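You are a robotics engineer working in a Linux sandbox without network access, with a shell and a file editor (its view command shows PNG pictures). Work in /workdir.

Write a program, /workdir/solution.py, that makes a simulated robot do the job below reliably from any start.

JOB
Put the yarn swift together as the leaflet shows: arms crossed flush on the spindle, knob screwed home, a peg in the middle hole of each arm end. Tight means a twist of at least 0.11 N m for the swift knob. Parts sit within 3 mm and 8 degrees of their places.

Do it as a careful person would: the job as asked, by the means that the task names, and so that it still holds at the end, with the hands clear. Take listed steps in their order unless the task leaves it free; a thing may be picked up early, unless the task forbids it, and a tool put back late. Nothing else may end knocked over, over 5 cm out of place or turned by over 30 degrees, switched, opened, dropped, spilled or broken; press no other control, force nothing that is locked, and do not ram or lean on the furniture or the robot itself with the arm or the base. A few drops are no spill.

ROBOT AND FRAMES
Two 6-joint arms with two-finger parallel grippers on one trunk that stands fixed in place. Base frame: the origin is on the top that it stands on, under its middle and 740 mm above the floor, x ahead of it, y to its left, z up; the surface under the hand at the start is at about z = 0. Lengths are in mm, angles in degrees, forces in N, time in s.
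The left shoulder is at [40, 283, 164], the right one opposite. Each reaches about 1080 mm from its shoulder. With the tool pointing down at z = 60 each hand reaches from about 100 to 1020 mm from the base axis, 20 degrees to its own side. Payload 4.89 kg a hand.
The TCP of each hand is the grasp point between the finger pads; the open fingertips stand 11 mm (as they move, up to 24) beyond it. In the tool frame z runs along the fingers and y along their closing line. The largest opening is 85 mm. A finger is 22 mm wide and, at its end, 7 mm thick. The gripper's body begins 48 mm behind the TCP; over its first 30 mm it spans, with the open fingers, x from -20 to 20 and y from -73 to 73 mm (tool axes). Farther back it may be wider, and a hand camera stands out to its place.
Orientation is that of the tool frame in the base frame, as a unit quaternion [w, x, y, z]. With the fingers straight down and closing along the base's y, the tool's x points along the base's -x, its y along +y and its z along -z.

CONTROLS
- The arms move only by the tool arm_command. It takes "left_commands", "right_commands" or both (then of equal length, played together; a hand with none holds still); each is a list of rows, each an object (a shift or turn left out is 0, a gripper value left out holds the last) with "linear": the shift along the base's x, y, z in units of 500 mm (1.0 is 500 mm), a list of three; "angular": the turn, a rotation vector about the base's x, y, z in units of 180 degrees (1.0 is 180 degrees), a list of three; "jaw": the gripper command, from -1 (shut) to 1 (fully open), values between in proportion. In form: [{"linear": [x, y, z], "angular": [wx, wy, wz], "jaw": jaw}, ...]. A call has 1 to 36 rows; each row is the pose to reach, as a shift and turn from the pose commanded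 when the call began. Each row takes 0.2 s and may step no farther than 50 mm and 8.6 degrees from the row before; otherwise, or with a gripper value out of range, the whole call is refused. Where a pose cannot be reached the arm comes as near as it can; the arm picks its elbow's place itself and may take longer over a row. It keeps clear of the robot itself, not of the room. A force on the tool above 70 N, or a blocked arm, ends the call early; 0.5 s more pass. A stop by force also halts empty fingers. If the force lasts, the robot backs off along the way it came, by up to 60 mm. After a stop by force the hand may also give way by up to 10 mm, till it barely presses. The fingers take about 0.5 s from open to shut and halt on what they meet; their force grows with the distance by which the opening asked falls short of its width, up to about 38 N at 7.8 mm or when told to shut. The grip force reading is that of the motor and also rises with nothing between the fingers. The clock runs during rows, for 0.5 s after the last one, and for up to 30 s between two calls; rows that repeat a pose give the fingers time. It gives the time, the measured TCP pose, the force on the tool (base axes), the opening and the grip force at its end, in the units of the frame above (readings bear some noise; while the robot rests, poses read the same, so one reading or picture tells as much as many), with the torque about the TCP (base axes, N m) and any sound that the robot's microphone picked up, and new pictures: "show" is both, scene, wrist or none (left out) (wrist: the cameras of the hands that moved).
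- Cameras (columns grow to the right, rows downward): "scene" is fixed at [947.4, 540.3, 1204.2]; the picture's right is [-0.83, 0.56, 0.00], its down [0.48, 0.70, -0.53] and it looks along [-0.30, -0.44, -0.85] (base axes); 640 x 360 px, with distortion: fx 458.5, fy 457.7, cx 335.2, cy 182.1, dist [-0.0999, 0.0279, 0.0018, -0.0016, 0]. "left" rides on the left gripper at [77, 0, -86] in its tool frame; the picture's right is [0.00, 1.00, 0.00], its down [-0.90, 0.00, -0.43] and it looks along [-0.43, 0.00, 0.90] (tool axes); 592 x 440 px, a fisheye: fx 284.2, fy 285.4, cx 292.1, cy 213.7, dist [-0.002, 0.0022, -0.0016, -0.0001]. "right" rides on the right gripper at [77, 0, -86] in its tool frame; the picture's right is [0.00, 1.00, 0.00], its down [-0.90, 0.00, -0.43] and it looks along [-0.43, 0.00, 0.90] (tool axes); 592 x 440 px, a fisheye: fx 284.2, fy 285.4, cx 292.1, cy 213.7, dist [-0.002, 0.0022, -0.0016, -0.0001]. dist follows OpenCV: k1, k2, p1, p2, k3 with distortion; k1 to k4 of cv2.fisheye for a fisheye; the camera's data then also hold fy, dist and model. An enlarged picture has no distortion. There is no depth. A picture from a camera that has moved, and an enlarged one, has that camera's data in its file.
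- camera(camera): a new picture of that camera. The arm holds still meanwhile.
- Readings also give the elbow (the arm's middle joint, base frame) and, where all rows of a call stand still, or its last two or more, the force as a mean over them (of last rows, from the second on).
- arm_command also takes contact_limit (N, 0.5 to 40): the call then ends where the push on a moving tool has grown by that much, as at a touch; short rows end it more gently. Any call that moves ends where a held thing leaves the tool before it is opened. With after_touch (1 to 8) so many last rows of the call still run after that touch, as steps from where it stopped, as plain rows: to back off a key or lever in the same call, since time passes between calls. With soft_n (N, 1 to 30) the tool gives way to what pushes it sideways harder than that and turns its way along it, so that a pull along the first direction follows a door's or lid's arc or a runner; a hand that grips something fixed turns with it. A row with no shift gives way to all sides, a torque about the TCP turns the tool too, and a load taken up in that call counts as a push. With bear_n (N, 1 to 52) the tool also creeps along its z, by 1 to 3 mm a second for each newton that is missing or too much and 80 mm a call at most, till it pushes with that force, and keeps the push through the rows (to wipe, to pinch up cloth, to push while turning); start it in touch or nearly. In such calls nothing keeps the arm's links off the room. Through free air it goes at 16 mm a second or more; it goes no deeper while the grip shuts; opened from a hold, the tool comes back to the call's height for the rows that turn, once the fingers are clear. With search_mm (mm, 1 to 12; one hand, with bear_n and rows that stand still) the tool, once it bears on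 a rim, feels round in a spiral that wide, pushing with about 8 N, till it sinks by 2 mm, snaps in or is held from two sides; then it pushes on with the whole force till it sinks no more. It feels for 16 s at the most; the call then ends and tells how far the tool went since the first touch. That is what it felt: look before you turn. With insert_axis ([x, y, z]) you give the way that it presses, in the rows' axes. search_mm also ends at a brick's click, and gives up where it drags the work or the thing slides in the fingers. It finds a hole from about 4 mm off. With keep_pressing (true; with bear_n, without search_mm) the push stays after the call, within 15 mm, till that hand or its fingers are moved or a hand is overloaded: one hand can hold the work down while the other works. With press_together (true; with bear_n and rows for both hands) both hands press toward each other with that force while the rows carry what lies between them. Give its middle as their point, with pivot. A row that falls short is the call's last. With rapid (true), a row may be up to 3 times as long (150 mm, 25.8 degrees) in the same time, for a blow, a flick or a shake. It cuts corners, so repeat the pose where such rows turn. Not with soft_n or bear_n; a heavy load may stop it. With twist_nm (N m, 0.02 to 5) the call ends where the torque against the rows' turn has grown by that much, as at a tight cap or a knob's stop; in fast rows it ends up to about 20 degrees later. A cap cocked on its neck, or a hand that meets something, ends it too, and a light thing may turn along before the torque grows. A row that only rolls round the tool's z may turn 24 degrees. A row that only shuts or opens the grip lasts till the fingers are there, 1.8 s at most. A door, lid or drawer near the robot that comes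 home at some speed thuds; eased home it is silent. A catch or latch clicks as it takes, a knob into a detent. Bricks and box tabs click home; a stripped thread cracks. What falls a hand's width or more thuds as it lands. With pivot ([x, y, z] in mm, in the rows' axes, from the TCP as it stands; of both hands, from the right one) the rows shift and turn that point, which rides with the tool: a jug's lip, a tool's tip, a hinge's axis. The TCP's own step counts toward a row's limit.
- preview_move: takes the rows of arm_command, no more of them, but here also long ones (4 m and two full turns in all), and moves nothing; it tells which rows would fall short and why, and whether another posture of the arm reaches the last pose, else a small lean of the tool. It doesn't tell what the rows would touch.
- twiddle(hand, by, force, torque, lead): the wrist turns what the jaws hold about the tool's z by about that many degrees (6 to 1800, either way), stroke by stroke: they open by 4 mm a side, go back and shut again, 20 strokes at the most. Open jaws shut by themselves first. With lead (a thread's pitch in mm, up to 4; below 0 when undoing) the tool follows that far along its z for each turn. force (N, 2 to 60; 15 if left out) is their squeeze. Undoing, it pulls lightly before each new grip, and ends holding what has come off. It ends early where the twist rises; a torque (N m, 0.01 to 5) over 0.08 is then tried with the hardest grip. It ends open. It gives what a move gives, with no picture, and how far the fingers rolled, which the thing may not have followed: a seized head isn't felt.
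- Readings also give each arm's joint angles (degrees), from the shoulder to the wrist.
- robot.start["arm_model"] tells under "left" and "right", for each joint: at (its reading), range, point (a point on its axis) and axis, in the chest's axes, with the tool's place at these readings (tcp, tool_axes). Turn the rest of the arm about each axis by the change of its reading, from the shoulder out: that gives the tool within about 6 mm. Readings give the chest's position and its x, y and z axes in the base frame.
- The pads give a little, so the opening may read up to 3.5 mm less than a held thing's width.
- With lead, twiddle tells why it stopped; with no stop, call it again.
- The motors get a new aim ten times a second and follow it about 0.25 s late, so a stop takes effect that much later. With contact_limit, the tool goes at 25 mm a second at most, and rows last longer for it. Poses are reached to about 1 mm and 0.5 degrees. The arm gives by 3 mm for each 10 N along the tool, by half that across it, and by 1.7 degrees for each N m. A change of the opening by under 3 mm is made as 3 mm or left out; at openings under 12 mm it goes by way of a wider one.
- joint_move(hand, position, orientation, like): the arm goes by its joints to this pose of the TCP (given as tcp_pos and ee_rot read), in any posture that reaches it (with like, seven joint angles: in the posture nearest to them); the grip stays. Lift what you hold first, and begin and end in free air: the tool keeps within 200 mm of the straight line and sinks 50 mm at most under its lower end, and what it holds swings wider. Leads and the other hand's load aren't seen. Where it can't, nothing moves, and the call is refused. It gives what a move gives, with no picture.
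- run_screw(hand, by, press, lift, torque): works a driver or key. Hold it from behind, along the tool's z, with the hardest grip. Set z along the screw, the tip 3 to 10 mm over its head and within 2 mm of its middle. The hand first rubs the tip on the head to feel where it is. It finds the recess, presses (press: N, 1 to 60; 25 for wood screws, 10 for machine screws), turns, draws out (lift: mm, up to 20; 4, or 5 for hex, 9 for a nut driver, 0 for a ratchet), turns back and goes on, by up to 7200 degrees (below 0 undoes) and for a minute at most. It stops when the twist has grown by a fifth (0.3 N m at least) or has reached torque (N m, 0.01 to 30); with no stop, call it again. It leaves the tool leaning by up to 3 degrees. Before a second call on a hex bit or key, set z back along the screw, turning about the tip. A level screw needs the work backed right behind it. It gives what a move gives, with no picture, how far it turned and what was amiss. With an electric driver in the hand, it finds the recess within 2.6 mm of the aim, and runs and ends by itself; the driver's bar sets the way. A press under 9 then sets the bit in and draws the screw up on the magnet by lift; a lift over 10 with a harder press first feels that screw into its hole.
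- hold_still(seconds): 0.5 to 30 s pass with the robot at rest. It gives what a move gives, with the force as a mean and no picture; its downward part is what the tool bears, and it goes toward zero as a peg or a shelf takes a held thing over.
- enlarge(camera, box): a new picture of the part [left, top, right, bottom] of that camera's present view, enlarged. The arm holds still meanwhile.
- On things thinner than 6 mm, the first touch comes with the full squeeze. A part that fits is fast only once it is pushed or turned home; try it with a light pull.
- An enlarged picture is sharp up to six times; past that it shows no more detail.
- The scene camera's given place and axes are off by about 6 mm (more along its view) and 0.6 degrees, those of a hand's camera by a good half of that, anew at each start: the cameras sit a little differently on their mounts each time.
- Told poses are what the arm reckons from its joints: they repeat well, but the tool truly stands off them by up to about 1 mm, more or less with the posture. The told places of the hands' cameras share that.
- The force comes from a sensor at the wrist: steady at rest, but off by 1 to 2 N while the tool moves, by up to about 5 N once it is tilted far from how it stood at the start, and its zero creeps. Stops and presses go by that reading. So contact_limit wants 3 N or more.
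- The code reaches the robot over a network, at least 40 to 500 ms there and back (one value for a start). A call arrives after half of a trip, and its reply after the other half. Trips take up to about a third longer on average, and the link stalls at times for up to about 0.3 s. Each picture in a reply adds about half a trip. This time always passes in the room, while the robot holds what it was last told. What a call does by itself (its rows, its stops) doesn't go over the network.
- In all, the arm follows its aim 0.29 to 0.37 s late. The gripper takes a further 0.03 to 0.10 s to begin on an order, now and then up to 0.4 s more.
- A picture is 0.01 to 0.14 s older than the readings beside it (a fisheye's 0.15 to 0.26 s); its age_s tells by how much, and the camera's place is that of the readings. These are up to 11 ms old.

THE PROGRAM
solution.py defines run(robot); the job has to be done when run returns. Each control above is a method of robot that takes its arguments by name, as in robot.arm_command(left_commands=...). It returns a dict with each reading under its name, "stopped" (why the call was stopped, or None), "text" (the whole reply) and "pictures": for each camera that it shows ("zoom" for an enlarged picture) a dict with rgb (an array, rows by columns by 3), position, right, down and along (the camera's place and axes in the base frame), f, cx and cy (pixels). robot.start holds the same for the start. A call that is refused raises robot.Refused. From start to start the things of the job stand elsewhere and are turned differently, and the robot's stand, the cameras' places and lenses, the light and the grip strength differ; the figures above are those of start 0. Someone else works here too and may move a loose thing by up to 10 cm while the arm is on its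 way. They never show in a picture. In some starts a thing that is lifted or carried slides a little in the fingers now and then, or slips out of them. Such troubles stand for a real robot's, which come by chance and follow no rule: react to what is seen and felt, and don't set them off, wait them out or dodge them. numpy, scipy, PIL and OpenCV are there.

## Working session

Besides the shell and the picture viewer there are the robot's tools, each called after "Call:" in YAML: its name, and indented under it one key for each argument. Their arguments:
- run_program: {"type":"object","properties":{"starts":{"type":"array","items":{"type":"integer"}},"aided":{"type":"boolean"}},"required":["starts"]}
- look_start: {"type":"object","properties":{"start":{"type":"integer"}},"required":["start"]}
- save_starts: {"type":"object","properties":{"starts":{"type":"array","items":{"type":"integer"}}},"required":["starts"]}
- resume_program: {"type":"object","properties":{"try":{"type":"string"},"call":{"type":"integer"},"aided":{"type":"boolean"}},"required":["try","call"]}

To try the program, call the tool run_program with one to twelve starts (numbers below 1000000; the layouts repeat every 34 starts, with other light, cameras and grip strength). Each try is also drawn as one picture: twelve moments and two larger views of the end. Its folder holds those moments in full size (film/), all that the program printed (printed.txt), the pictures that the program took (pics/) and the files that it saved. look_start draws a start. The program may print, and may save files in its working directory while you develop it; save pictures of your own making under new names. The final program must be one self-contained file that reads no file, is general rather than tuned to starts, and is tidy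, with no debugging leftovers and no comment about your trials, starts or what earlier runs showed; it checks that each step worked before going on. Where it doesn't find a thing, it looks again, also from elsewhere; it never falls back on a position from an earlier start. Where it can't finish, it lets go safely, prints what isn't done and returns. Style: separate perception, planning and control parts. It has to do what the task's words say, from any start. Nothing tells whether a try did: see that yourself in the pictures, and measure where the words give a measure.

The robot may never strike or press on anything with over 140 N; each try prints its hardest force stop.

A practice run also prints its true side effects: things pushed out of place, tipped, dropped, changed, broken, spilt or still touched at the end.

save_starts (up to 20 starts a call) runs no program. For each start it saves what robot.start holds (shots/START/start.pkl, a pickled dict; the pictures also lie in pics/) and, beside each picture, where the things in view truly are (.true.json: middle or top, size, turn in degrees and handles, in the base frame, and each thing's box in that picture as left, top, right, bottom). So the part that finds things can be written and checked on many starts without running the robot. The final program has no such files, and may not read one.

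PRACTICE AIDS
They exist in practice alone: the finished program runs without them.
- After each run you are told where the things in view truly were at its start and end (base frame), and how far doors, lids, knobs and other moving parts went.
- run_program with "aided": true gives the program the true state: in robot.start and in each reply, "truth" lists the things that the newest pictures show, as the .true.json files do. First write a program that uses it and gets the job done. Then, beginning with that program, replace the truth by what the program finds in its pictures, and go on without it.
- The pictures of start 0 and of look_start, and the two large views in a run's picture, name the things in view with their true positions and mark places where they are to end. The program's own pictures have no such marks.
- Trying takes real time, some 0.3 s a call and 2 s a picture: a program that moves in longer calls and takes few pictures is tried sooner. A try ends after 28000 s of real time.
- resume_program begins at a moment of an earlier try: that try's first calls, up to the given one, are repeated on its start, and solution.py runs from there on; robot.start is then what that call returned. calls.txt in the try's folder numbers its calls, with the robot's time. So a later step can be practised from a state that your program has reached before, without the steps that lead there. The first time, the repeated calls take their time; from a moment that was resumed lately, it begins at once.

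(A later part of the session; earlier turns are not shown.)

```bash
cd /workdir && wc -l src/*.py && cat src/c_plan.py
```

```text
   386 src/a_model.py
   503 src/b_see.py
   510 src/c_plan.py
   656 src/d_ctl.py
    27 src/drop.py
    15 src/force.py
    73 src/hook.py
    20 src/probe.py
    15 src/roll.py
  2205 total

# ======================================================================================
# Planning: postures, clearances, grasps, routes and places to put things
# ======================================================================================

HOVER = 60.0             # the hand takes its last look this far before a grasp
PLAYS = (16, 8)          # the jaws come this much wider than the part, with ample and with scant room
ARM_GRIP = 31.0          # an arm is held this far from its hole, which faces the camera
STROKE = 12.0            # shut fingers draw a part this far at a time; a rolling one goes half as far
OUT_OF_REACH = 250.0     # the cost of a part that has to be put down for the other hand
STEEPEST = 56.0          # the tool leans no farther from straight down
NEARBY = np.array([70, 70, 70, 25, 25, 40])      # the step within which two tool poses are much the same

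# A way to take a part: the width that the jaws meet, the opening that they come with, and whether
# the part can be mounted as it is held.
Grasp = namedtuple("Grasp", "hand tool width opening direct")
# A way to hold a part on a level top: the part's tilt, and how far the hand then reaches below it.
Hold = namedtuple("Hold", "cost tool tilt sag")
Limbs = namedtuple("Limbs", "column upper fore wrist")


class Seat(namedtuple("Seat", "base offset entry")):
    """Where a part belongs on another body, and how far above that the two first meet."""

    @property
    def pose(self):
        return self.base.pose @ self.offset

    def miss(self, part):
        """How far a part is off this seat: sideways, upward and in tilt."""
        gap = part.position - self.pose[:3, 3]
        return norm(gap[:2]), gap[2], angle_between(part.axis, self.pose[:3, 2])


class Linkage:
    """The joints of one arm, from the model that the robot tells."""

    def __init__(self, model, chest):
        self.used = used = np.ptp(model["range"], axis=1) > 0
        self.rest, self.limits = np.array(model["at"])[used], np.array(model["range"])[used]
        self.points = carry(chest, model["point"])[used]
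        self.axes = np.array(model["axis"])[used] @ chest[:3, :3].T
        self.tool = chest @ pose(model["tcp"], np.transpose(model["tool_axes"]))

    def forward(self, joints):
        frame, points, axes = np.eye(4), [], []
        for angle, point, axis in zip(joints - self.rest, self.points, self.axes):
            points.append(carry(frame, point))
            axes.append(frame[:3, :3] @ axis)
            frame = frame @ motion(np.r_[0, 0, 0, axis * angle], point)
        return np.array(points), np.array(axes), frame @ self.tool

    def solve(self, target, margin=6.0):
        """The joint angles for a tool pose in the arm's usual posture, or None."""
        joints = self.rest.copy()
        for _ in range(40):
            points, axes, tool = self.forward(joints)
            error = difference(target, tool) * [1, 1, 1, 4, 4, 4]
            if norm(error) < 0.5:
                joints[-1] = wrapped(joints[-1])
                within = (joints > self.limits[:, 0] + margin) & (joints < self.limits[:, 1] - margin)
                return joints if within.all() else None
            rates = np.c_[np.radians(np.cross(axes, tool[:3, 3] - points)), 4 * axes]
            step = np.linalg.solve(rates @ rates.T + 0.05 * np.eye(6), rates @ error)
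            joints += step * min(1, 30 / np.abs(step).max())
        return None

    def winding(self, joints):
        """Roughly the tool's turn about the vertical, counted on past half a turn."""
        return joints[0] * self.axes[0, 2] + joints[-1] * self.axes[-1, 2]

    def roll_room(self, joints):
        """How far the wrist can still roll clockwise and anticlockwise, seen from above."""
        low, high = np.sort((self.limits[-1] - joints[-1]) * np.sign(self.axes[-1, 2]))
        return -low, high

    def limbs(self, joints):
        """Rows of middles and radii of the spheres that fill the arm, from its foot to the flange."""
        points, axes, tool = self.forward(joints)
        elbow = points[2] + axes[1] * np.dot(points[1] - points[2], axes[1])

        def tube(radius, *corners):
            return np.vstack([np.linspace(np.r_[start, radius], np.r_[end, radius], int(norm(end - start) / 25) + 2)
                              for start, end in zip(corners, corners[1:])])

        return Limbs(tube(57, points[0] * [1, 1, 0], np.r_[points[0][:2], points[1][2]], points[1]),
                     tube(57, points[1], elbow), tube(45, points[2], points[3]),
                     tube(48, *points[3:], carry(tool, -UP * 120)))


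def gap_between(spheres, others):
    return (norm(spheres[:, None, :3] - others[:, :3], axis=2) - spheres[:, None, 3] - others[:, 3]).min()


def clearance(points, obstacles):
    """The least distance of these points from the obstacles."""
    return min([body.distance(points).min(initial=np.inf) for body in obstacles], default=np.inf)


def footprint_distance(boards, points):
    """How far outside the boards these points lie, seen from above; below 0 inside one."""
    gaps = [(np.abs(board.local(points)) - board.shape.blocks[0].half)[..., :2].max(axis=-1) for board in boards]
    return np.min(gaps + [np.full(points.shape[:-1], 99.0)], axis=0)


def shortfall(room, wanted):
    return np.maximum(0.0, wanted - room)


def backed(tool, distance):
    return tool @ pose(-UP * distance)


def lean_of(tool):
    return angle_between(tool[:3, 2], -UP)


def hand_points(tool, openings):
    return carry(tool, np.vstack([gripper_cloud(round(opening)) for opening in openings]))


def hand_cost(tool, openings, obstacles):
    """What speaks against the hand standing at this pose and drawing back from it."""
    points = hand_points(tool, openings)
    if points[:, 2].min() < 0.8:
        return np.inf
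    near = [body for body in obstacles if body.distance(tool[:3, 3]) < 260]
    fingers = points[:, 2] < tool[2, 3] + 35
    boards = [body for body in near if body.shape.name == "board"]
    others = [body for body in near if body not in boards]
    floor = min(points[:, 2].min(), clearance(points, boards))
    swept = np.vstack([points - tool[:3, 2] * back for back in (0, 15, 35, HOVER)])
    room = clearance(swept, others)
    if min(floor - 0.8, room + 2) < 0:
        return np.inf
    return (6 * shortfall(floor, 2.5) + 12 * shortfall(room, 4) + shortfall(room, 20)
            + 0.3 * shortfall(clearance(points[~fingers], others), 40))


def limb_room(spheres, obstacles):
    """How far these spheres keep from the obstacles and the table."""
    gaps = [body.distance(spheres[:, :3]) for body in obstacles] + [spheres[:, 2]]
    return (np.min(gaps, axis=0) - spheres[:, 3]).min()


def posture_cost(hand, tool, obstacles):
    """What speaks against the arm's posture for this tool pose. A steep upper arm may nudge the
    leaflet along; a stretched one would bear down on it."""
    joints = hand.linkage.solve(tool)
    if joints is None or abs(joints[4]) > 140 or any(norm(difference(tool, other) / NEARBY) < 1 for other in hand.barred):
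        return np.inf
    limbs = hand.linkage.limbs(joints)
    outer = np.vstack([limbs.fore, limbs.wrist])
    upper_room, room = limb_room(limbs.upper, obstacles), limb_room(outer, obstacles)
    steep = angle_between(limbs.upper[-1, :3] - limbs.upper[0, :3], UP) < 36
    folded = gap_between(limbs.wrist, np.vstack([limbs.column, limbs.upper]))
    if room < 10 or (upper_room < 10 and not steep) or folded < 45 or limbs.wrist[:, 0].min() < 110:
        return np.inf
    apart = gap_between(np.vstack([limbs.upper, outer]), hand.neighbour)
    return (4 * max(shortfall(upper_room, 8 if steep else 25), shortfall(room, 25)) + 2 * shortfall(folded, 110)
            + 3 * shortfall(apart, 40) + 0.03 * abs(joints[-1]) + 0.5 * shortfall(170 - abs(joints[-1]), 15)
            + 0.1 * abs(joints[0]))


def reach_cost(hand, point, obstacles):
    """What speaks against this hand pointing straight down at a point."""
    return min(posture_cost(hand, pose(point) @ spin(yaw) @ pose(rotation=TOOL_DOWN), obstacles) for yaw in (-60, 60))


def cheapest(options, further_cost, usual=0.0):
    """The best of (cost, option) pairs once a further cost, dearer to work out, is added. Options
    that could only win with a further cost below the usual one are not tried."""
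    best_cost, best = np.inf, None
    for cost, option in sorted(options, key=lambda pair: pair[0]):
        if cost + usual >= best_cost:
            break
        cost += further_cost(option)
        if cost < best_cost:
            best_cost, best = cost, option
    return best


def tool_at(point, closing, pointing, depth, width):
    """The tool pose at which the fingertips reach this deep beyond a point."""
    closing = unit(closing - pointing * np.dot(closing, pointing))
    rotation = np.column_stack([np.cross(closing, pointing), closing, pointing])
    return pose(point + pointing * (depth - fingertip(width)), rotation)


def arm_grips(arm):
    """Ways to hold an arm as (cost, tool pose, width, direct). One that lies upside down is best
    held well off its middle, which leaves the fingers room to roll it over at the edge of a board."""
    along, across, top = arm.pose[:3, :3].T
    faces = ((top, across, 28.0, 5.0), (-top, across, 28.0, 5.0), (across, top, 18.0, -3.0), (-across, top, 18.0, -3.0))
    upper, closing, width, depth = max(faces, key=lambda face: face[0][2])
    best = 105.0 if np.dot(upper, top) < -0.5 else ARM_GRIP
    for side, offset, less in product((-1, 1), (ARM_GRIP, 42.0, 60.0, 75.0, 90.0, 105.0), (0.0, 3.0)):
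        ahead = along * side
        tool = tool_at(arm.position - ahead * offset, np.cross(-upper, ahead), -upper, depth - less, width)
        direct = upper is top and offset < 50
        yield abs(offset - best) + 3 * less + 100 * (not direct), tool, width, direct


def turned_grips(part):
    """Ways to hold a knob or a peg as (cost, tool pose, width, direct)."""
    shape, lean = part.shape, angle_between(part.axis, UP)
    if lean < STEEPEST:
        # A slanted hold on a peg's head brings the wrist nearer to the shoulder for a far seat.
        depth, slants = (5.5, [0]) if shape is KNOB else (15.0, [0, 20, 35])
        for closing, slant in product(circle(24) @ part.pose[:3, :3].T, slants):
            tool = tool_at(part.middle, closing, turn(closing * -slant) @ -part.axis, depth, shape.width)
            yield 1.2 * slant, tool, shape.width, True
    if 8 < lean < 172:
        closings = [unit(np.cross(part.axis, UP)) * side for side in (-1, 1)]
    else:
        closings = circle(16) if shape is KNOB else []
    for closing, pitch in product(closings, range(-55, 56, 10)):
        pointing = turn(closing * pitch) @ -UP
        askew = angle_between(pointing, -part.axis)
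        if shape is KNOB:
            for depth in (2.0, 4.0, 6.0):
                yield 100 - 2 * depth, tool_at(part.middle, closing, pointing, depth, shape.width), shape.width, False
        elif 30 < askew < 150:
            # The lowest corner of the pads reaches this far beyond the peg's axis.
            for height, corner in product((36, 48, 62), (4.5, 6.2, 9.0)):
                depth = (corner - 11 * abs(np.cos(np.radians(askew)))) / np.sin(np.radians(askew))
                tool = tool_at(carry(part.pose, UP * height), closing, pointing, depth, SHAFT)
                direct, hidden = askew < STEEPEST and height > 45, np.dot(tool[:3, 0], part.axis) > 0
                cost = 52 - 3 * corner + 0.5 * (62 - height)
                yield cost + (abs(askew - 45) + 30 * hidden if direct else 120), tool, SHAFT, direct


def resting_cost(shape, tilt, drop):
    """How far from ready for mounting a part comes to lie if it is let go at this tilt and height.
    An arm rolls back as it drops off the lower finger."""
    if shape in ARMS:
        tilt = tilt + 2 * drop
        return np.select([tilt < 50, tilt < 119], [0.2 * tilt, 70 + 3 * shortfall(110, tilt)], 400) + 4 * drop
    if shape is KNOB:
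        return (1.5 * tilt if tilt < 22 else 60 + 2 * abs(tilt - 90) if abs(tilt - 90) < 13 else 200.0) + 4 * drop
    return abs(tilt - 90) + 4 * drop


def resting_holds(shape, grip, width):
    """The best ways to hold a part on a level top, its middle over the origin. The grip is the
    part's pose in the tool frame."""
    holds = []
    for lean in range(-69, 70, 3):
        tool = pose(rotation=TOOL_DOWN @ turn((AHEAD if shape in ARMS else LEFT) * lean))
        if shape in ARMS:
            along = (tool @ grip)[:3, 0]
            tool = pose(rotation=turn(swing(along, along * [1, 1, 0]))) @ tool
        part = Body(shape, tool @ grip)
        tool = shifted(tool, -np.r_[part.middle[:2], part.cloud[:, 2].min()])
        sag = shortfall(hand_points(tool, (width, width + 11))[:, 2].min(), 1.2)
        tilt = angle_between(part.axis, UP)
        cost = resting_cost(shape, tilt, shortfall(BOARD_TOP * (shape in ARMS), sag)) + 0.05 * abs(lean) + 0.1 * sag
        holds.append(Hold(cost, tool, tilt, sag))
    return sorted(holds, key=lambda hold: hold.cost)[:3]


def plan_grasp(part, hands, seats, obstacles):
    """The best grasp of a part that goes to one of these seats, if there is room for any; hands maps
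    each hand to the cost of choosing it."""
    known = {}

    def mounting_cost(hand, grip):
        kind = (hand, *np.round(5 * grip[:3, 2]), round(grip[0, 0]) * (part.shape in ARMS))
        if kind not in known:
            yaws = [0] if part.shape in ARMS else range(0, 360, 45)
            known[kind] = min([cost + posture_cost(hand, seat.pose @ spin(yaw) @ inv(grip), obstacles)
                               for (cost, seat), yaw in product(seats, yaws)] + [OUT_OF_REACH])
        return known[kind]

    def further_cost(grasp):
        cost, grip = hand_cost(grasp.tool, (grasp.width, grasp.opening), obstacles), inv(grasp.tool) @ part.pose
        if cost < np.inf:
            cost += max(posture_cost(grasp.hand, backed(grasp.tool, back), obstacles) for back in (0, HOVER))
        if cost < np.inf and seats:
            cost += mounting_cost(grasp.hand, grip) if grasp.direct else resting_holds(part.shape, grip, grasp.width)[0].cost
        return cost

    grips = arm_grips(part) if part.shape in ARMS else turned_grips(part)
    return cheapest([(cost + 0.2 * lean_of(tool) + extra + 5 * (PLAYS[0] - play), Grasp(hand, tool, width, width + play, direct))
                     for (cost, tool, width, direct), (hand, extra), play in product(grips, hands.items(), PLAYS)
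                     if lean_of(tool) <= STEEPEST], further_cost)


def retaking_cost(part, hands, obstacles):
    """What speaks against taking a part up again. A lying knob or peg is taken slantwise from its top."""
    if part.shape in ARMS or abs(part.axis[2]) > 0.7:
        return min(extra + reach_cost(hand, part.middle + 20 * UP, obstacles) for hand, extra in hands.items())
    point = part.middle - part.axis * 28 * (part.shape is PEG)
    tool = tool_at(point, np.cross(UP, part.axis), unit(-UP - part.axis), -6.0, part.shape.width)
    cost = hand_cost(tool, [part.shape.width + PLAYS[0]], obstacles)
    return cost if cost == np.inf else 2 * cost + min(
        extra + max(posture_cost(hand, backed(tool, back), obstacles) for back in (0, HOVER)) for hand, extra in hands.items())


def plan_rest(hand, hands, chart, obstacles):
    """A tool pose for putting the load down on a free patch of the table or of a board, where one of
    the hands can take it up well. Fingers that reach lower than the load have to stand beside the
    board, or else the load drops the last bit."""
    shape, openings = hand.load.shape, (hand.opening, hand.opening + 11)
    boards = [body for body in obstacles if body.shape.name == "board"]
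    others = [body for body in obstacles if body not in boards]
    spots = chart.GRID[::5, ::5].reshape(-1, 2) @ AXES[:2]
    spots = spots[chart.edge_distance(spots) > 70]
    footing = -footprint_distance(boards, spots)
    on_board = footing > (60 if shape is PEG else 22)
    options = []
    for hold, angle in product(resting_holds(shape, hand.grip, hand.opening), range(0, 360, 15)):
        tool = spin(angle) @ hold.tool
        outline = spots[:, None] + carry(tool @ hand.grip, shape.cloud[::7]) * [1, 1, 0]
        points = hand_points(tool, openings)
        low = points[points[:, 2] < max(1.2, points[:, 2].min() + 1)][::3]
        overhang = footprint_distance(boards, spots[:, None] + low).min(axis=1) * on_board
        drop = np.where(overhang > 8, shortfall(BOARD_TOP, hold.sag), hold.sag)
        room = np.min([body.distance(outline + 14 * UP).min(axis=1) for body in others], axis=0)
        room = np.minimum(room, np.where(on_board, 50, footprint_distance(boards, outline).min(axis=1) + 12))
        inland = chart.edge_distance(outline).min(axis=1)
        costs = (resting_cost(shape, hold.tilt, drop) + norm(spots - hand.load.middle, axis=1) / 12
                 + abs(wrapped(heading(tool) - heading(hand.pose))) / 15 + shortfall(room, 65)
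                 + shortfall(inland, 70 if shape in ARMS else 110)
                 + (drop < hold.sag) * (shortfall(overhang, 22) + shortfall(footing, 35)))
        order = np.array([i for i in np.argsort(costs) if room[i] > 28 and (inland[i] > 25 or shape in ARMS)], int)
        for i in order[np.unique(spots[order] // 80, axis=0, return_index=True)[1]]:
            options.append((costs[i], shifted(tool, spots[i] + UP * (drop[i] + BOARD_TOP * on_board[i]))))

    def further_cost(tool):
        cost = 2 * hand_cost(tool, openings, obstacles)
        if cost < np.inf:
            cost += max(posture_cost(hand, backed(tool, back), obstacles) for back in (0, 45))
        if cost < np.inf:
            cost += retaking_cost(Body(shape, tool @ hand.grip), hands, obstacles) - min(hands.values())
        return cost

    tool = cheapest(options, further_cost, usual=30)
    if tool is None:
        raise Setback(f"there is no room to put the {shape.name} down")
    return tool


def plan_drag(part, hands, obstacles):
    """A hand, a tool pose that sets its shut fingers on top of a part, and the direction in which
    the part is drawn into the open."""
    cloud = part.cloud
    beside = [body for body in obstacles if body.shape.name != "board" or cloud[:, 2].min() < BOARD_TOP - 4]
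    column = np.vstack([cloud, cloud + 30 * UP])
    ways = circle(24)
    merits = [sum(min(clearance(points + way * step, beside), 25) for points, step in ((cloud, 10), (cloud, 25), (column, 40)))
              - 6 * abs(np.dot(way, part.axis)) for way in ways]
    way = ways[np.argmax(merits)]
    point = part.middle + (part.pose[:3, 0] * ARM_GRIP if part.shape in ARMS else 0)
    top = cloud[norm((cloud - point)[:, :2], axis=1) < 18, 2].max() - point[2]
    options = []
    for lean, yaw in product([0 * UP, *circle(8) * 15, *circle(8) * 30], range(0, 360, 30)):
        rotation = turn(lean) @ spin(yaw)[:3, :3] @ TOOL_DOWN
        tool = backed(pose(point, rotation), top + fingertip(0))
        cost = max(hand_cost(shifted(tool, way * step + 3 * UP), [0], obstacles) for step in (0, 2 * STROKE))
        options += [(cost + norm(lean) + extra, (hand, tool, way)) for hand, extra in hands.items() if cost < np.inf]
    return cheapest(options, lambda drag: max(posture_cost(drag[0], backed(drag[1], back), obstacles) for back in (0, HOVER)))


def sweeps_clear(stand, arms, angle, obstacles):
    """Whether the arms can be turned about the spindle by this angle without touching anything."""
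    cloud = np.vstack([arm.cloud for arm in arms])
    swept = [carry(motion(np.r_[0, 0, 0, UP * part], stand.position), cloud) for part in np.linspace(0, angle, 16)[1:]]
    return clearance(np.vstack(swept), obstacles) > 3


def free_seats(shape, stand, placed):
    """The seats that the next part of this shape may take, each with a cost."""
    if shape is PALE_ARM:
        return [(4 * abs(wrapped(angle, 90)), Seat(stand, pose(UP * ARM_SEAT) @ spin(angle), SPINDLE_TOP - ARM_SEAT + 9))
                for angle in range(0, 360, 15)]
    if shape is DARK_ARM:
        return [(0.0, Seat(placed[0], spin(angle), SPINDLE_TOP - ARM_SEAT)) for angle in (-90, 90)]
    if shape is KNOB:
        return [(0.0, Seat(stand, pose(UP * KNOB_START), SPINDLE_TOP - KNOB_START))]
    seats = [Seat(arm, pose((side * HOLE_PLACES[1], 0, 9 - PIN_LENGTH)), PIN_LENGTH)
             for arm in placed[:2] for side in (-1, 1)]
    return [(0.0, seat) for seat in seats if all(seat.miss(body)[0] > 20 for body in placed)]


def plan_mount(hand, seats, obstacles):
    """The seat for the load, turned so that the hand stands well at it."""
    part, options = hand.load, []
    loose = [body for body in obstacles if body.shape not in (STAND, *ARMS) and body.shape.name != "board"]
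    for cost, seat in seats:
        if part.shape in ARMS:
            cross = np.vstack([carry(seat.pose @ spin(angle), part.shape.cloud) for angle in (0, 90)])
            options.append((cost + 30 * shortfall(clearance(cross, loose), 6), seat))
            continue
        for angle in range(0, 360, 10):
            turned = seat._replace(offset=seat.offset @ spin(angle))
            facing = (turned.pose @ inv(hand.grip))[:3, 0]
            awkward = 25 * abs(np.dot(facing, seat.base.pose[:3, 0])) - 0.15 * norm(seat.pose[:3, 3] - part.position)
            options.append((cost + 100 + awkward * (part.shape is PEG), turned))

    def further_cost(seat):
        tool = seat.pose @ inv(hand.grip)
        cost = posture_cost(hand, tool, obstacles)
        if cost < np.inf and part.shape is KNOB:
            cost += hand.linkage.roll_room(hand.linkage.solve(tool))[1] / 4
        if cost < np.inf:
            cost += hand_cost(tool, (hand.opening, hand.opening + 10), obstacles)
        return cost + norm(turn_vector(tool[:3, :3] @ hand.pose[:3, :3].T)) / 30

    seat = cheapest(options, further_cost)
    if seat is None:
        raise Setback(f"the {part.shape.name} cannot be mounted as it is held")
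    return seat


def plan_views(target, hands, obstacles):
    """A hand and two tool poses from which its camera sees a point from two sides."""
    options = [(extra + abs(offset) / 6, (hand, [pose((target[0] + 25, target[1] + offset + side, 205), TOOL_DOWN)
                                                for side in (-55, 55)]))
               for hand, extra in hands.items() for offset in range(-270, 271, 45)]
    views = cheapest(options, lambda option: max(posture_cost(option[0], tool, obstacles) for tool in option[1]))
    if views is None:
        raise Setback("neither hand can look there")
    return views


def nudged(leaflet, hand):
    """Where the leaflet stands after the arm, in its present posture, has pushed it ahead."""
    spheres = hand.linkage.limbs(hand.joints).upper
    aside = leaflet.local(spheres[0, :3])[1]
    step = np.r_[AHEAD, 0, 0, -np.degrees(aside / LEAFLET.gyration ** 2)]
    places = (Body(LEAFLET, leaflet.pose @ motion(step * push, LEAFLET.middle)) for push in range(0, 80, 3))
    return next((place.pose for place in places if (place.distance(spheres[:, :3]) > spheres[:, 3]).all()), leaflet.pose)


def leaflet_drift(leaflet, home):
    """How far the leaflet's middle stands ahead of where it stood, and by how much it is turned."""
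    middle = carry(inv(home) @ leaflet.pose, LEAFLET.middle)
    return middle[0] - LEAFLET.middle[0], heading(inv(home) @ leaflet.pose)


def plan_push(leaflet, home, hands, obstacles):
    """A hand and the first and last tool pose for pushing the leaflet home with shut fingers. A push
    off its middle turns it back as well."""
    ahead, turned = leaflet_drift(leaflet, home)
    best = np.clip(-np.radians(turned) * LEAFLET.gyration ** 2 / ahead, -150, 150)
    options = []
    for aside, yaw, lean in product(best + np.arange(-60, 61, 20), range(0, 360, 30), (0, 12, 25)):
        rotation = turn(LEFT * lean) @ turn(UP * yaw) @ TOOL_DOWN
        ends = [frame @ backed(pose((gap, aside, 13), rotation), fingertip(0)) for frame, gap in ((leaflet.pose, 18), (home, 3))]
        cost = abs(aside - best) + hand_cost(ends[0], [0], obstacles + [leaflet])
        options += [(cost + extra, (hand, *ends)) for hand, extra in hands.items()]
    push = cheapest(options, lambda push: posture_cost(push[0], push[1], obstacles + [leaflet])
                    + posture_cost(push[0], push[2], obstacles + [Body(LEAFLET, home)]))
    if push is None:
        raise Setback("there is no room to push the leaflet back")
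    return push


def line(start, end, stride, degrees=7.0):
    """Poses along the straight way from one pose to another, the first left out."""
    step = difference(end, start)
    count = int(max(norm(step[:3]) / stride, norm(step[3:]) / degrees)) + 1
    return [motion(step * (i + 1) / count, start[:3, 3]) @ start for i in range(count)]


def lean_and_turn(tool):
    lean = swing(-UP, tool[:3, 2])
    return lean, heading(turn(-lean) @ tool[:3, :3] @ TOOL_DOWN)


def passable(hand, tools, obstacles):
    """Whether the hand, its load and its wrist keep clear of everything at all these poses."""
    cloud = gripper_cloud(round(hand.opening))
    if hand.load:
        cloud = np.vstack([cloud, carry(hand.grip, hand.load.shape.cloud)])
    points = np.vstack([carry(tool, cloud) for tool in tools])
    low = points[points[:, 2] < 300]
    if points[:, 2].min() < 10 or any(clearance(low, [body]) < body.shape.berth for body in obstacles):
        return False
    postures = [joints for joints in map(hand.linkage.solve, tools[::4]) if joints is not None]
    return all(limb_room(hand.linkage.limbs(joints).wrist, obstacles) > 8 for joints in postures)


def route(hand, goal, obstacles, stride):
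    """Poses that lead to the goal: up, over and down, no higher than the obstacles make it needful.
    A load is carried round a tall thing rather than over it, but not out toward the table's edge."""
    start, joints = hand.pose, hand.linkage.solve(goal, margin=1.0)
    if joints is None:
        raise Setback("a pose is out of reach")
    (lean, yaw), (end_lean, end_yaw) = lean_and_turn(start), lean_and_turn(goal)
    about = hand.linkage.winding(joints) - hand.linkage.winding(hand.joints)
    sweep = about + wrapped(end_yaw - yaw - about)
    shift = goal[:3, 3] - start[:3, 3]
    count = int(max(norm(shift) / stride, np.hypot(sweep, norm(end_lean - lean)) / 6.8)) + 1
    shares = np.linspace(0, 1, 2 * count + 1)
    straight = np.array([pose(start[:3, 3] + shift * f, turn(lean + (end_lean - lean) * f) @ turn(UP * (yaw + sweep * f)) @ TOOL_DOWN)
                         for f in shares])
    bulges = [np.outer(np.sin(np.pi * shares), np.cross(UP, shift)) * size for size in (0, -0.15, 0.15, -0.3, 0.3)]
    bulges = [bulge for bulge in bulges[:5 if hand.load else 1]
              if (straight[:, 0, 3] + bulge[:, 0]).max() < straight[:, 0, 3].max() + 15]
    levels = np.arange(min(straight[:, 2, 3].min(), 320), 330, 10)
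    for level, bulge in sorted(product(levels, bulges), key=lambda way: way[0] + 0.4 * np.abs(way[1]).max()):
        over = straight.copy()
        over[:, :3, 3] += bulge
        over[:, 2, 3] = np.maximum(over[:, 2, 3], level)
        if passable(hand, over, obstacles):
            break
    rise, sink = line(start, over[0], stride), line(over[-1], goal, stride)
    return rise + rise[-1:] * (len(rise) > 1) + list(over[2::2]) + [over[-1]] * (len(sink) > 1) + sink
```

```bash
cd /workdir && cat src/a_model.py
```

```text
"""Put a yarn swift together: pale arm, dark arm, knob, four pegs.

The file has four parts: models of the things, perception, planning and control.
Lengths are in mm, angles in degrees, forces in N. A pose is a 4 x 4 matrix; a
step is a shift followed by a rotation vector.
"""
from collections import namedtuple
from functools import cached_property, lru_cache, partial
from itertools import product

import cv2
import numpy as np
from numpy.linalg import inv, norm
from scipy.ndimage import map_coordinates
from scipy.optimize import least_squares
from scipy.spatial.transform import Rotation
from scipy.stats import siegelslopes


class Setback(Exception):
    """Something did not go as planned; the step has to be looked at anew."""


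# ======================================================================================
# Models: geometry and the shapes of the things
# ======================================================================================

AXES = np.eye(3)
AHEAD, LEFT, UP = AXES
TOOL_DOWN = np.diag([-1.0, 1.0, -1.0])
PALE, BROWN, RED, METAL = range(4)

SPINDLE_TOP = 62.0
ARM_SEAT = 41.0          # height of the middle of an arm on the stand
KNOB_START = 59.0        # height of the knob's foot where the thread takes it
KNOB_HOME = 51.5
THREAD_PITCH = 1.25
HOLE_PLACES = (105.0, 135.0, 165.0)
PIN_LENGTH = 12.0
SHAFT = 14.0             # a peg's width below its head
BOARD_TOP = 18.0


def unit(vectors):
    return vectors / np.maximum(norm(vectors, axis=-1, keepdims=True), 1e-9)


def dot(first, second):
    return np.sum(first * second, axis=-1)


def wrapped(angle, period=360.0):
    return (angle + period / 2) % period - period / 2


def turn(vector):
    return cv2.Rodrigues(np.radians(np.asarray(vector, float)))[0]


def turn_vector(rotation):
    return Rotation.from_matrix(rotation).as_rotvec(degrees=True)


def angle_between(first, second):
    return np.degrees(np.arctan2(norm(np.cross(first, second)), np.dot(first, second)))


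def swing(start, end):
    """The shortest rotation vector that takes one direction to another."""
    axis = np.cross(start, end)
    if norm(axis) < 1e-6:
        axis = np.cross(start, AXES[np.argmin(np.abs(start))])
    return unit(axis) * angle_between(start, end)


def pose(position=(0, 0, 0), rotation=AXES):
    frame = np.eye(4)
    frame[:3, :3], frame[:3, 3] = rotation, position
    return frame


def spin(angle):
    return pose(rotation=turn(UP * angle))


def carry(frame, points):
    return np.asarray(points, float) @ frame[:3, :3].T + frame[:3, 3]


def shifted(frame, shift):
    return pose(shift) @ frame


def motion(step, pivot):
    """The rigid motion that turns about a pivot and shifts it."""
    rotation = turn(step[3:])
    return pose(pivot + step[:3] - rotation @ pivot, rotation)


def difference(end, start):
    return np.r_[end[:3, 3] - start[:3, 3], turn_vector(end[:3, :3] @ start[:3, :3].T)]


def heading(frame):
    return np.degrees(np.arctan2(frame[1, 0], frame[0, 0]))


def circle(count):
    angles = np.arange(count) * 2 * np.pi / count
    return np.c_[np.cos(angles), np.sin(angles), np.zeros(count)]


def edge_rows(points, first, second, colour, rounding=0.0, detail=np.inf):
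    """Edge samples: point, the normals of the two faces that meet there, colour, the radius
    by which the edge is rounded and the coarsest pixel at which it still shows as a crease."""
    first, second = np.broadcast_to(first, points.shape), np.broadcast_to(second, points.shape)
    return np.c_[points, first, second, np.tile([colour, rounding, detail], (len(points), 1))]


def box_edges(centre, half, bevel, colour, rounded=False):
    rows = []
    for along, i, j in ((0, 1, 2), (1, 2, 0), (2, 0, 1)):
        reach = half[along] - bevel - 1
        run = np.outer(np.linspace(-reach, reach, max(2, int(min(reach, 6 + reach / 3)))), AXES[along])
        detail = 0.25 if along == 0 else np.inf
        for first, second in product((AXES[i], -AXES[i]), (AXES[j], -AXES[j])):
            corner = centre + run + first * half[i] + second * half[j]
            slope = unit(first + second)
            if rounded:
                rows.append(edge_rows(corner - bevel * (first + second), first, second, colour, bevel))
            else:
                rows.append(edge_rows(corner - bevel * second, first, slope, colour, detail=detail))
                rows.append(edge_rows(corner - bevel * first, slope, second, colour, detail=detail))
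    return rows


def profile_normals(profile):
    run = np.diff(profile, axis=0)
    return unit(np.c_[run[:, 1], -run[:, 0]])


def ring_edges(profile, colours, centre=(0, 0, 0), rounding=0.0):
    """The circles at the inner corners of a turned (radius, height) profile."""
    normals = profile_normals(profile)
    colours = np.broadcast_to(colours, len(normals))
    rows = []
    for (radius, height), first, second, colour in zip(profile[1:], normals, normals[1:], colours[1:]):
        out = circle(int(4 * radius) + 4)
        rows.append(edge_rows(centre + out * radius + UP * height, out * first[0] + UP * first[1],
                              out * second[0] + UP * second[1], colour, rounding))
    return rows


def flank_edges(profile, colours, eye):
    """The lines along which the flanks of a turned profile curve out of sight."""
    normals = profile_normals(profile)
    colours = np.broadcast_to(colours, len(normals))
    rows = []
    for start, end, (outward, upward), colour in zip(profile, profile[1:], normals, colours):
        if outward < 0.1:
            continue
        cosine = (start[0] - upward * (eye[2] - start[1]) / outward) / max(norm(eye[:2]), 1e-6)
        if abs(cosine) >= 1:
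            continue
        count = int(norm(np.subtract(end, start)) / 1.6) + 1
        run = np.linspace(start, end, 2 * count + 1)[1::2]
        for side in (-1, 1):
            angle = np.arctan2(eye[1], eye[0]) + side * np.arccos(cosine)
            out = np.array([np.cos(angle), np.sin(angle), 0])
            points = run[:, :1] * out + run[:, 1:] * UP
            normal, lean = out * outward + UP * upward, 0.1 * unit(eye - points)
            rows.append(edge_rows(points, normal + lean, normal - lean, colour))
    return rows


Block = namedtuple("Block", "centre half round", defaults=[False])


class Shape:
    """A solid. Its blocks, boxes or upright cylinders, enclose it roughly; a passing hand keeps
    the berth from it."""
    colours = ()
    berth = 14.0

    def __init__(self, name, blocks):
        self.name = name
        self.blocks = [Block(np.array(b.centre, float), np.array(b.half, float), b.round) for b in blocks]

    def distance(self, points):
        nearest = np.inf
        for block in self.blocks:
            offset = np.abs(points - block.centre)
            x, y, z = np.moveaxis(offset - block.half, -1, 0)
            if block.round:
                x, y = np.hypot(offset[..., 0], offset[..., 1]) - block.half[0], -np.inf
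            outside = np.sqrt(np.maximum(x, 0) ** 2 + np.maximum(y, 0) ** 2 + np.maximum(z, 0) ** 2)
            nearest = np.minimum(nearest, outside + np.minimum(np.maximum(np.maximum(x, y), z), 0))
        return nearest

    def meets(self, starts, directions):
        """Which of these rays run into a block."""
        hit = np.zeros(len(directions), bool)
        directions = np.where(np.abs(directions) < 1e-6, 1e-6, directions)
        for block in self.blocks:
            middle = (block.centre - starts) / directions
            spread = (block.half - 0.4) / np.abs(directions)
            enters, leaves = (middle - spread).max(axis=1), (middle + spread).min(axis=1)
            if block.round:
                flat, offset = directions[:, :2], (block.centre - starts)[..., :2]
                closest = dot(offset, flat) / dot(flat, flat)
                room = block.half[0] ** 2 - dot(offset, offset) + closest * dot(offset, flat)
                chord = np.sqrt(np.maximum(room, 0) / dot(flat, flat))
                enters, leaves = np.maximum(enters, closest - chord), np.minimum(leaves, closest + chord)
            hit |= leaves > np.maximum(enters, 0.5)
        return hit


class StandShape(Shape):
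    colours = (PALE, BROWN)
    spindle = [(4, 33), (4, 59), (4, 61), (3, SPINDLE_TOP), (0, SPINDLE_TOP)]

    def __init__(self):
        super().__init__("stand", [Block((0, 0, 11), (110, 22, 11)), Block((0, 0, 11), (22, 110, 11)),
                                   Block((0, 0, 27), (30, 30, 5), True), Block((0, 0, 47), (4, 4, 15), True)])
        rows = ring_edges([(27.9, 22), (27.9, 29.9), (0, 29.9)], BROWN, rounding=2.0)
        rows += ring_edges([(0, 22.2), (29.9, 22.2), (29.9, 30)], BROWN) + ring_edges(self.spindle[2:], METAL)
        for foot in self.blocks[:2]:
            edges = np.vstack(box_edges(foot.centre, foot.half, 3.0, PALE, rounded=True))
            rows.append(edges[(norm(edges[:, :2], axis=1) > 33) & (edges[:, 2] > 6)])
        self.fixed = np.vstack(rows)

    def edges(self, eye):
        return np.vstack([self.fixed] + flank_edges(self.spindle[:2], METAL, eye))

    def inside(self, points):
        return self.distance(points) < -0.9


class ArmShape(Shape):
    """An arm about its middle, x along it, the peg holes upward."""
    width = 28.0
    middle = np.zeros(3)

    def __init__(self, name, colour, notch_up):
        level = -4.5 if notch_up else 4.5
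        super().__init__(name, [Block((-97.15, 0, 0), (82.85, 14, 9)), Block((97.15, 0, 0), (82.85, 14, 9)),
                                Block((0, 0, level), (14.3, 14, 4.5))])
        self.colours, self.notch_up = (colour,), notch_up
        rows = [row for block in self.blocks for row in box_edges(block.centre, block.half, 0.8, colour)]
        rows += ring_edges([(6, 4.5), (5.4, 4.5), (4.4, 3.5), (4.4, -3.5), (5.4, -4.5), (6, -4.5)], colour, UP * level)
        for side, place in product((-1, 1), HOLE_PLACES):
            rows += ring_edges([(6, 9), (4.8, 9), (3.8, 8), (3.8, 0)], colour, AHEAD * side * place)
        self.fixed = np.vstack(rows)
        self.cloud = np.array(list(product(np.linspace(-180, 180, 49), (-14, 0, 14), (-9, 9))))

    def edges(self, eye):
        return self.fixed

    def inside(self, points):
        x, y, z = np.abs(points[..., 0]), np.abs(points[..., 1]), points[..., 2]
        notch = (x < 15.2) & (z > -0.9 if self.notch_up else z < 0.9)
        holes = (np.hypot(x, y) < 5.6) | ((z > 0) & (np.hypot(np.abs(np.abs(x - 135) - 15) - 15, y) < 5))
        return (x < 179.2) & (y < 13.9) & (np.abs(z) < 8.9) & (y + np.abs(z) < 22) & ~notch & ~holes


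class TurnedShape(Shape):
    """A knob or a peg: a profile turned about z, its foot at the origin."""

    def __init__(self, name, profile, colours, blocks, grip_height, width):
        super().__init__(name, blocks)
        self.profile, self.segment_colours = np.array(profile, float), colours
        self.colours, self.middle, self.width = tuple(set(colours)), UP * grip_height, width
        self.fixed = np.vstack(ring_edges(self.profile, colours))
        self.bore = self.profile[0, 0]
        self.outer = self.profile[np.argmin(self.profile[:, 1]):]
        heights = np.union1d(self.outer[:, 1], np.arange(0, self.outer[-1, 1], 8))
        self.cloud = np.vstack([circle(12) * self.radius(height) + UP * height for height in heights])

    def radius(self, heights):
        return np.interp(heights, self.outer[1:-1, 1], self.outer[1:-1, 0])

    def edges(self, eye):
        return np.vstack([self.fixed] + flank_edges(self.profile, self.segment_colours, eye))

    def inside(self, points):
        radius, height = np.hypot(points[..., 0], points[..., 1]), points[..., 2]
        bore = (radius < self.bore * 1.25) & (height < 3)
        return (radius < self.radius(height) - 0.15) & (height > 0.1) & (height < self.outer[-1, 1] - 0.1) & ~bore


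class LeafletShape(Shape):
    """The leaflet leans back like a tent; the origin is the middle of its front foot."""
    middle = -96 * AHEAD
    gyration = 200.0     # a push this far off its middle turns it by a radian for as long a way
    berth = 32.0

    def __init__(self):
        super().__init__("leaflet", [])

    def distance(self, points):
        x, y, z = np.moveaxis(points, -1, 0)
        section = np.maximum(np.maximum(0.859 * x + 0.512 * z, -0.991 * (x + 193) + 0.131 * z), z - 265)
        beside = np.abs(y) - 210
        return np.hypot(np.maximum(section, 0), np.maximum(beside, 0)) + np.minimum(np.maximum(section, beside), 0)


STAND = StandShape()
PALE_ARM = ArmShape("pale arm", PALE, notch_up=True)
DARK_ARM = ArmShape("dark arm", BROWN, notch_up=False)
ARMS = (PALE_ARM, DARK_ARM)
KNOB = TurnedShape(
    "knob", [(4.3, 3), (4.3, 0.7), (5, 0), (9, 0), (9, 4.5), (16.5, 7), (16.5, 19), (12, 23), (0, 23)], [RED] * 8,
    [Block((0, 0, 2.5), (9, 9, 2.5), True), Block((0, 0, 14), (16.5, 16.5, 9), True)], 13, 33.0)
PEG = TurnedShape(
    "peg", [(0, 0), (2.8, 0), (3.6, 1), (3.6, 11.99), (8, 12), (8, 16), (7, 20), (7, 82), (9.5, 87), (9.5, 93),
            (5, 98), (0, 98)], [PALE] * 7 + [RED] * 4,
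    [Block((0, 0, 6), (3.6, 3.6, 6), True), Block((0, 0, 48), (7.8, 7.8, 36), True),
     Block((0, 0, 90), (9.5, 9.5, 8), True)], 90, 19.0)
LEAFLET = LeafletShape()


class Body:
    """A shape at a pose."""

    def __init__(self, shape, frame):
        self.shape, self.pose = shape, frame

    @property
    def position(self):
        return self.pose[:3, 3]

    @property
    def axis(self):
        return self.pose[:3, 2]

    @property
    def middle(self):
        return carry(self.pose, self.shape.middle)

    @property
    def cloud(self):
        return carry(self.pose, self.shape.cloud)

    def local(self, points):
        return (points - self.position) @ self.pose[:3, :3]

    def distance(self, points):
        return self.shape.distance(self.local(points))

    def meets(self, starts, directions):
        return self.shape.meets(self.local(starts), directions @ self.pose[:3, :3])


def fingertip(opening):
    """How far the fingertips stand beyond the TCP."""
    return np.sqrt(57.5 ** 2 - (opening / 2 - 6) ** 2) - 33.4


def gripper_shape(opening):
    """The gripper as its own camera sees it."""
    tip, inner = fingertip(opening), opening / 2
    blocks = [Block((0, 0, -75), (25, 75, 27))]
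    for side in (-1, 1):
        blocks += [Block((0, side * (inner + 5), tip - 19), (12.5, 5.5, 20.5)),
                   Block((0, side * (inner + 12), tip - 28), (11, 5, 22)),
                   Block((0, side * (inner + 13), tip - 58), (21, 23, 19))]
    return Shape("gripper", blocks)


@lru_cache(maxsize=None)
def gripper_cloud(opening):
    """Points on the fingers, their linkage, the palm and the camera, in the tool frame."""
    tip, inner = fingertip(opening), opening / 2
    knuckle = np.array([62.0, -58.0]) + np.array([7.0, -24.0]) * (opening / 85) ** 1.5
    outline = np.array([(inner, tip - 37), (inner, tip), (inner + 7, tip), (inner + 13, tip - 14),
                        (inner + 15, tip - 37), (inner + 31, tip - 46), knuckle, (50, -105)])
    points = []
    for start, end in zip(outline, outline[1:]):
        for y, z in np.linspace(start, end, int(norm(end - start) / 7) + 2)[1:]:
            half = 11 if z > tip - 40 else 16
            points += product(np.linspace(-half, half, 4), (-y, y), [z])
    points += product((-20, 0, 20), np.linspace(-inner - 12, inner + 12, 7), (-48, -63))
    points += product((-20, 20), (-inner - 8, inner + 8), [tip - 39])
    points += product(np.linspace(40, 100, 6), np.linspace(-24, 24, 5), (-76, -100, -125))
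    return np.vstack([points] + [circle(20) * 42 + UP * z for z in (-78, -95, -115, -135, -160)])
```

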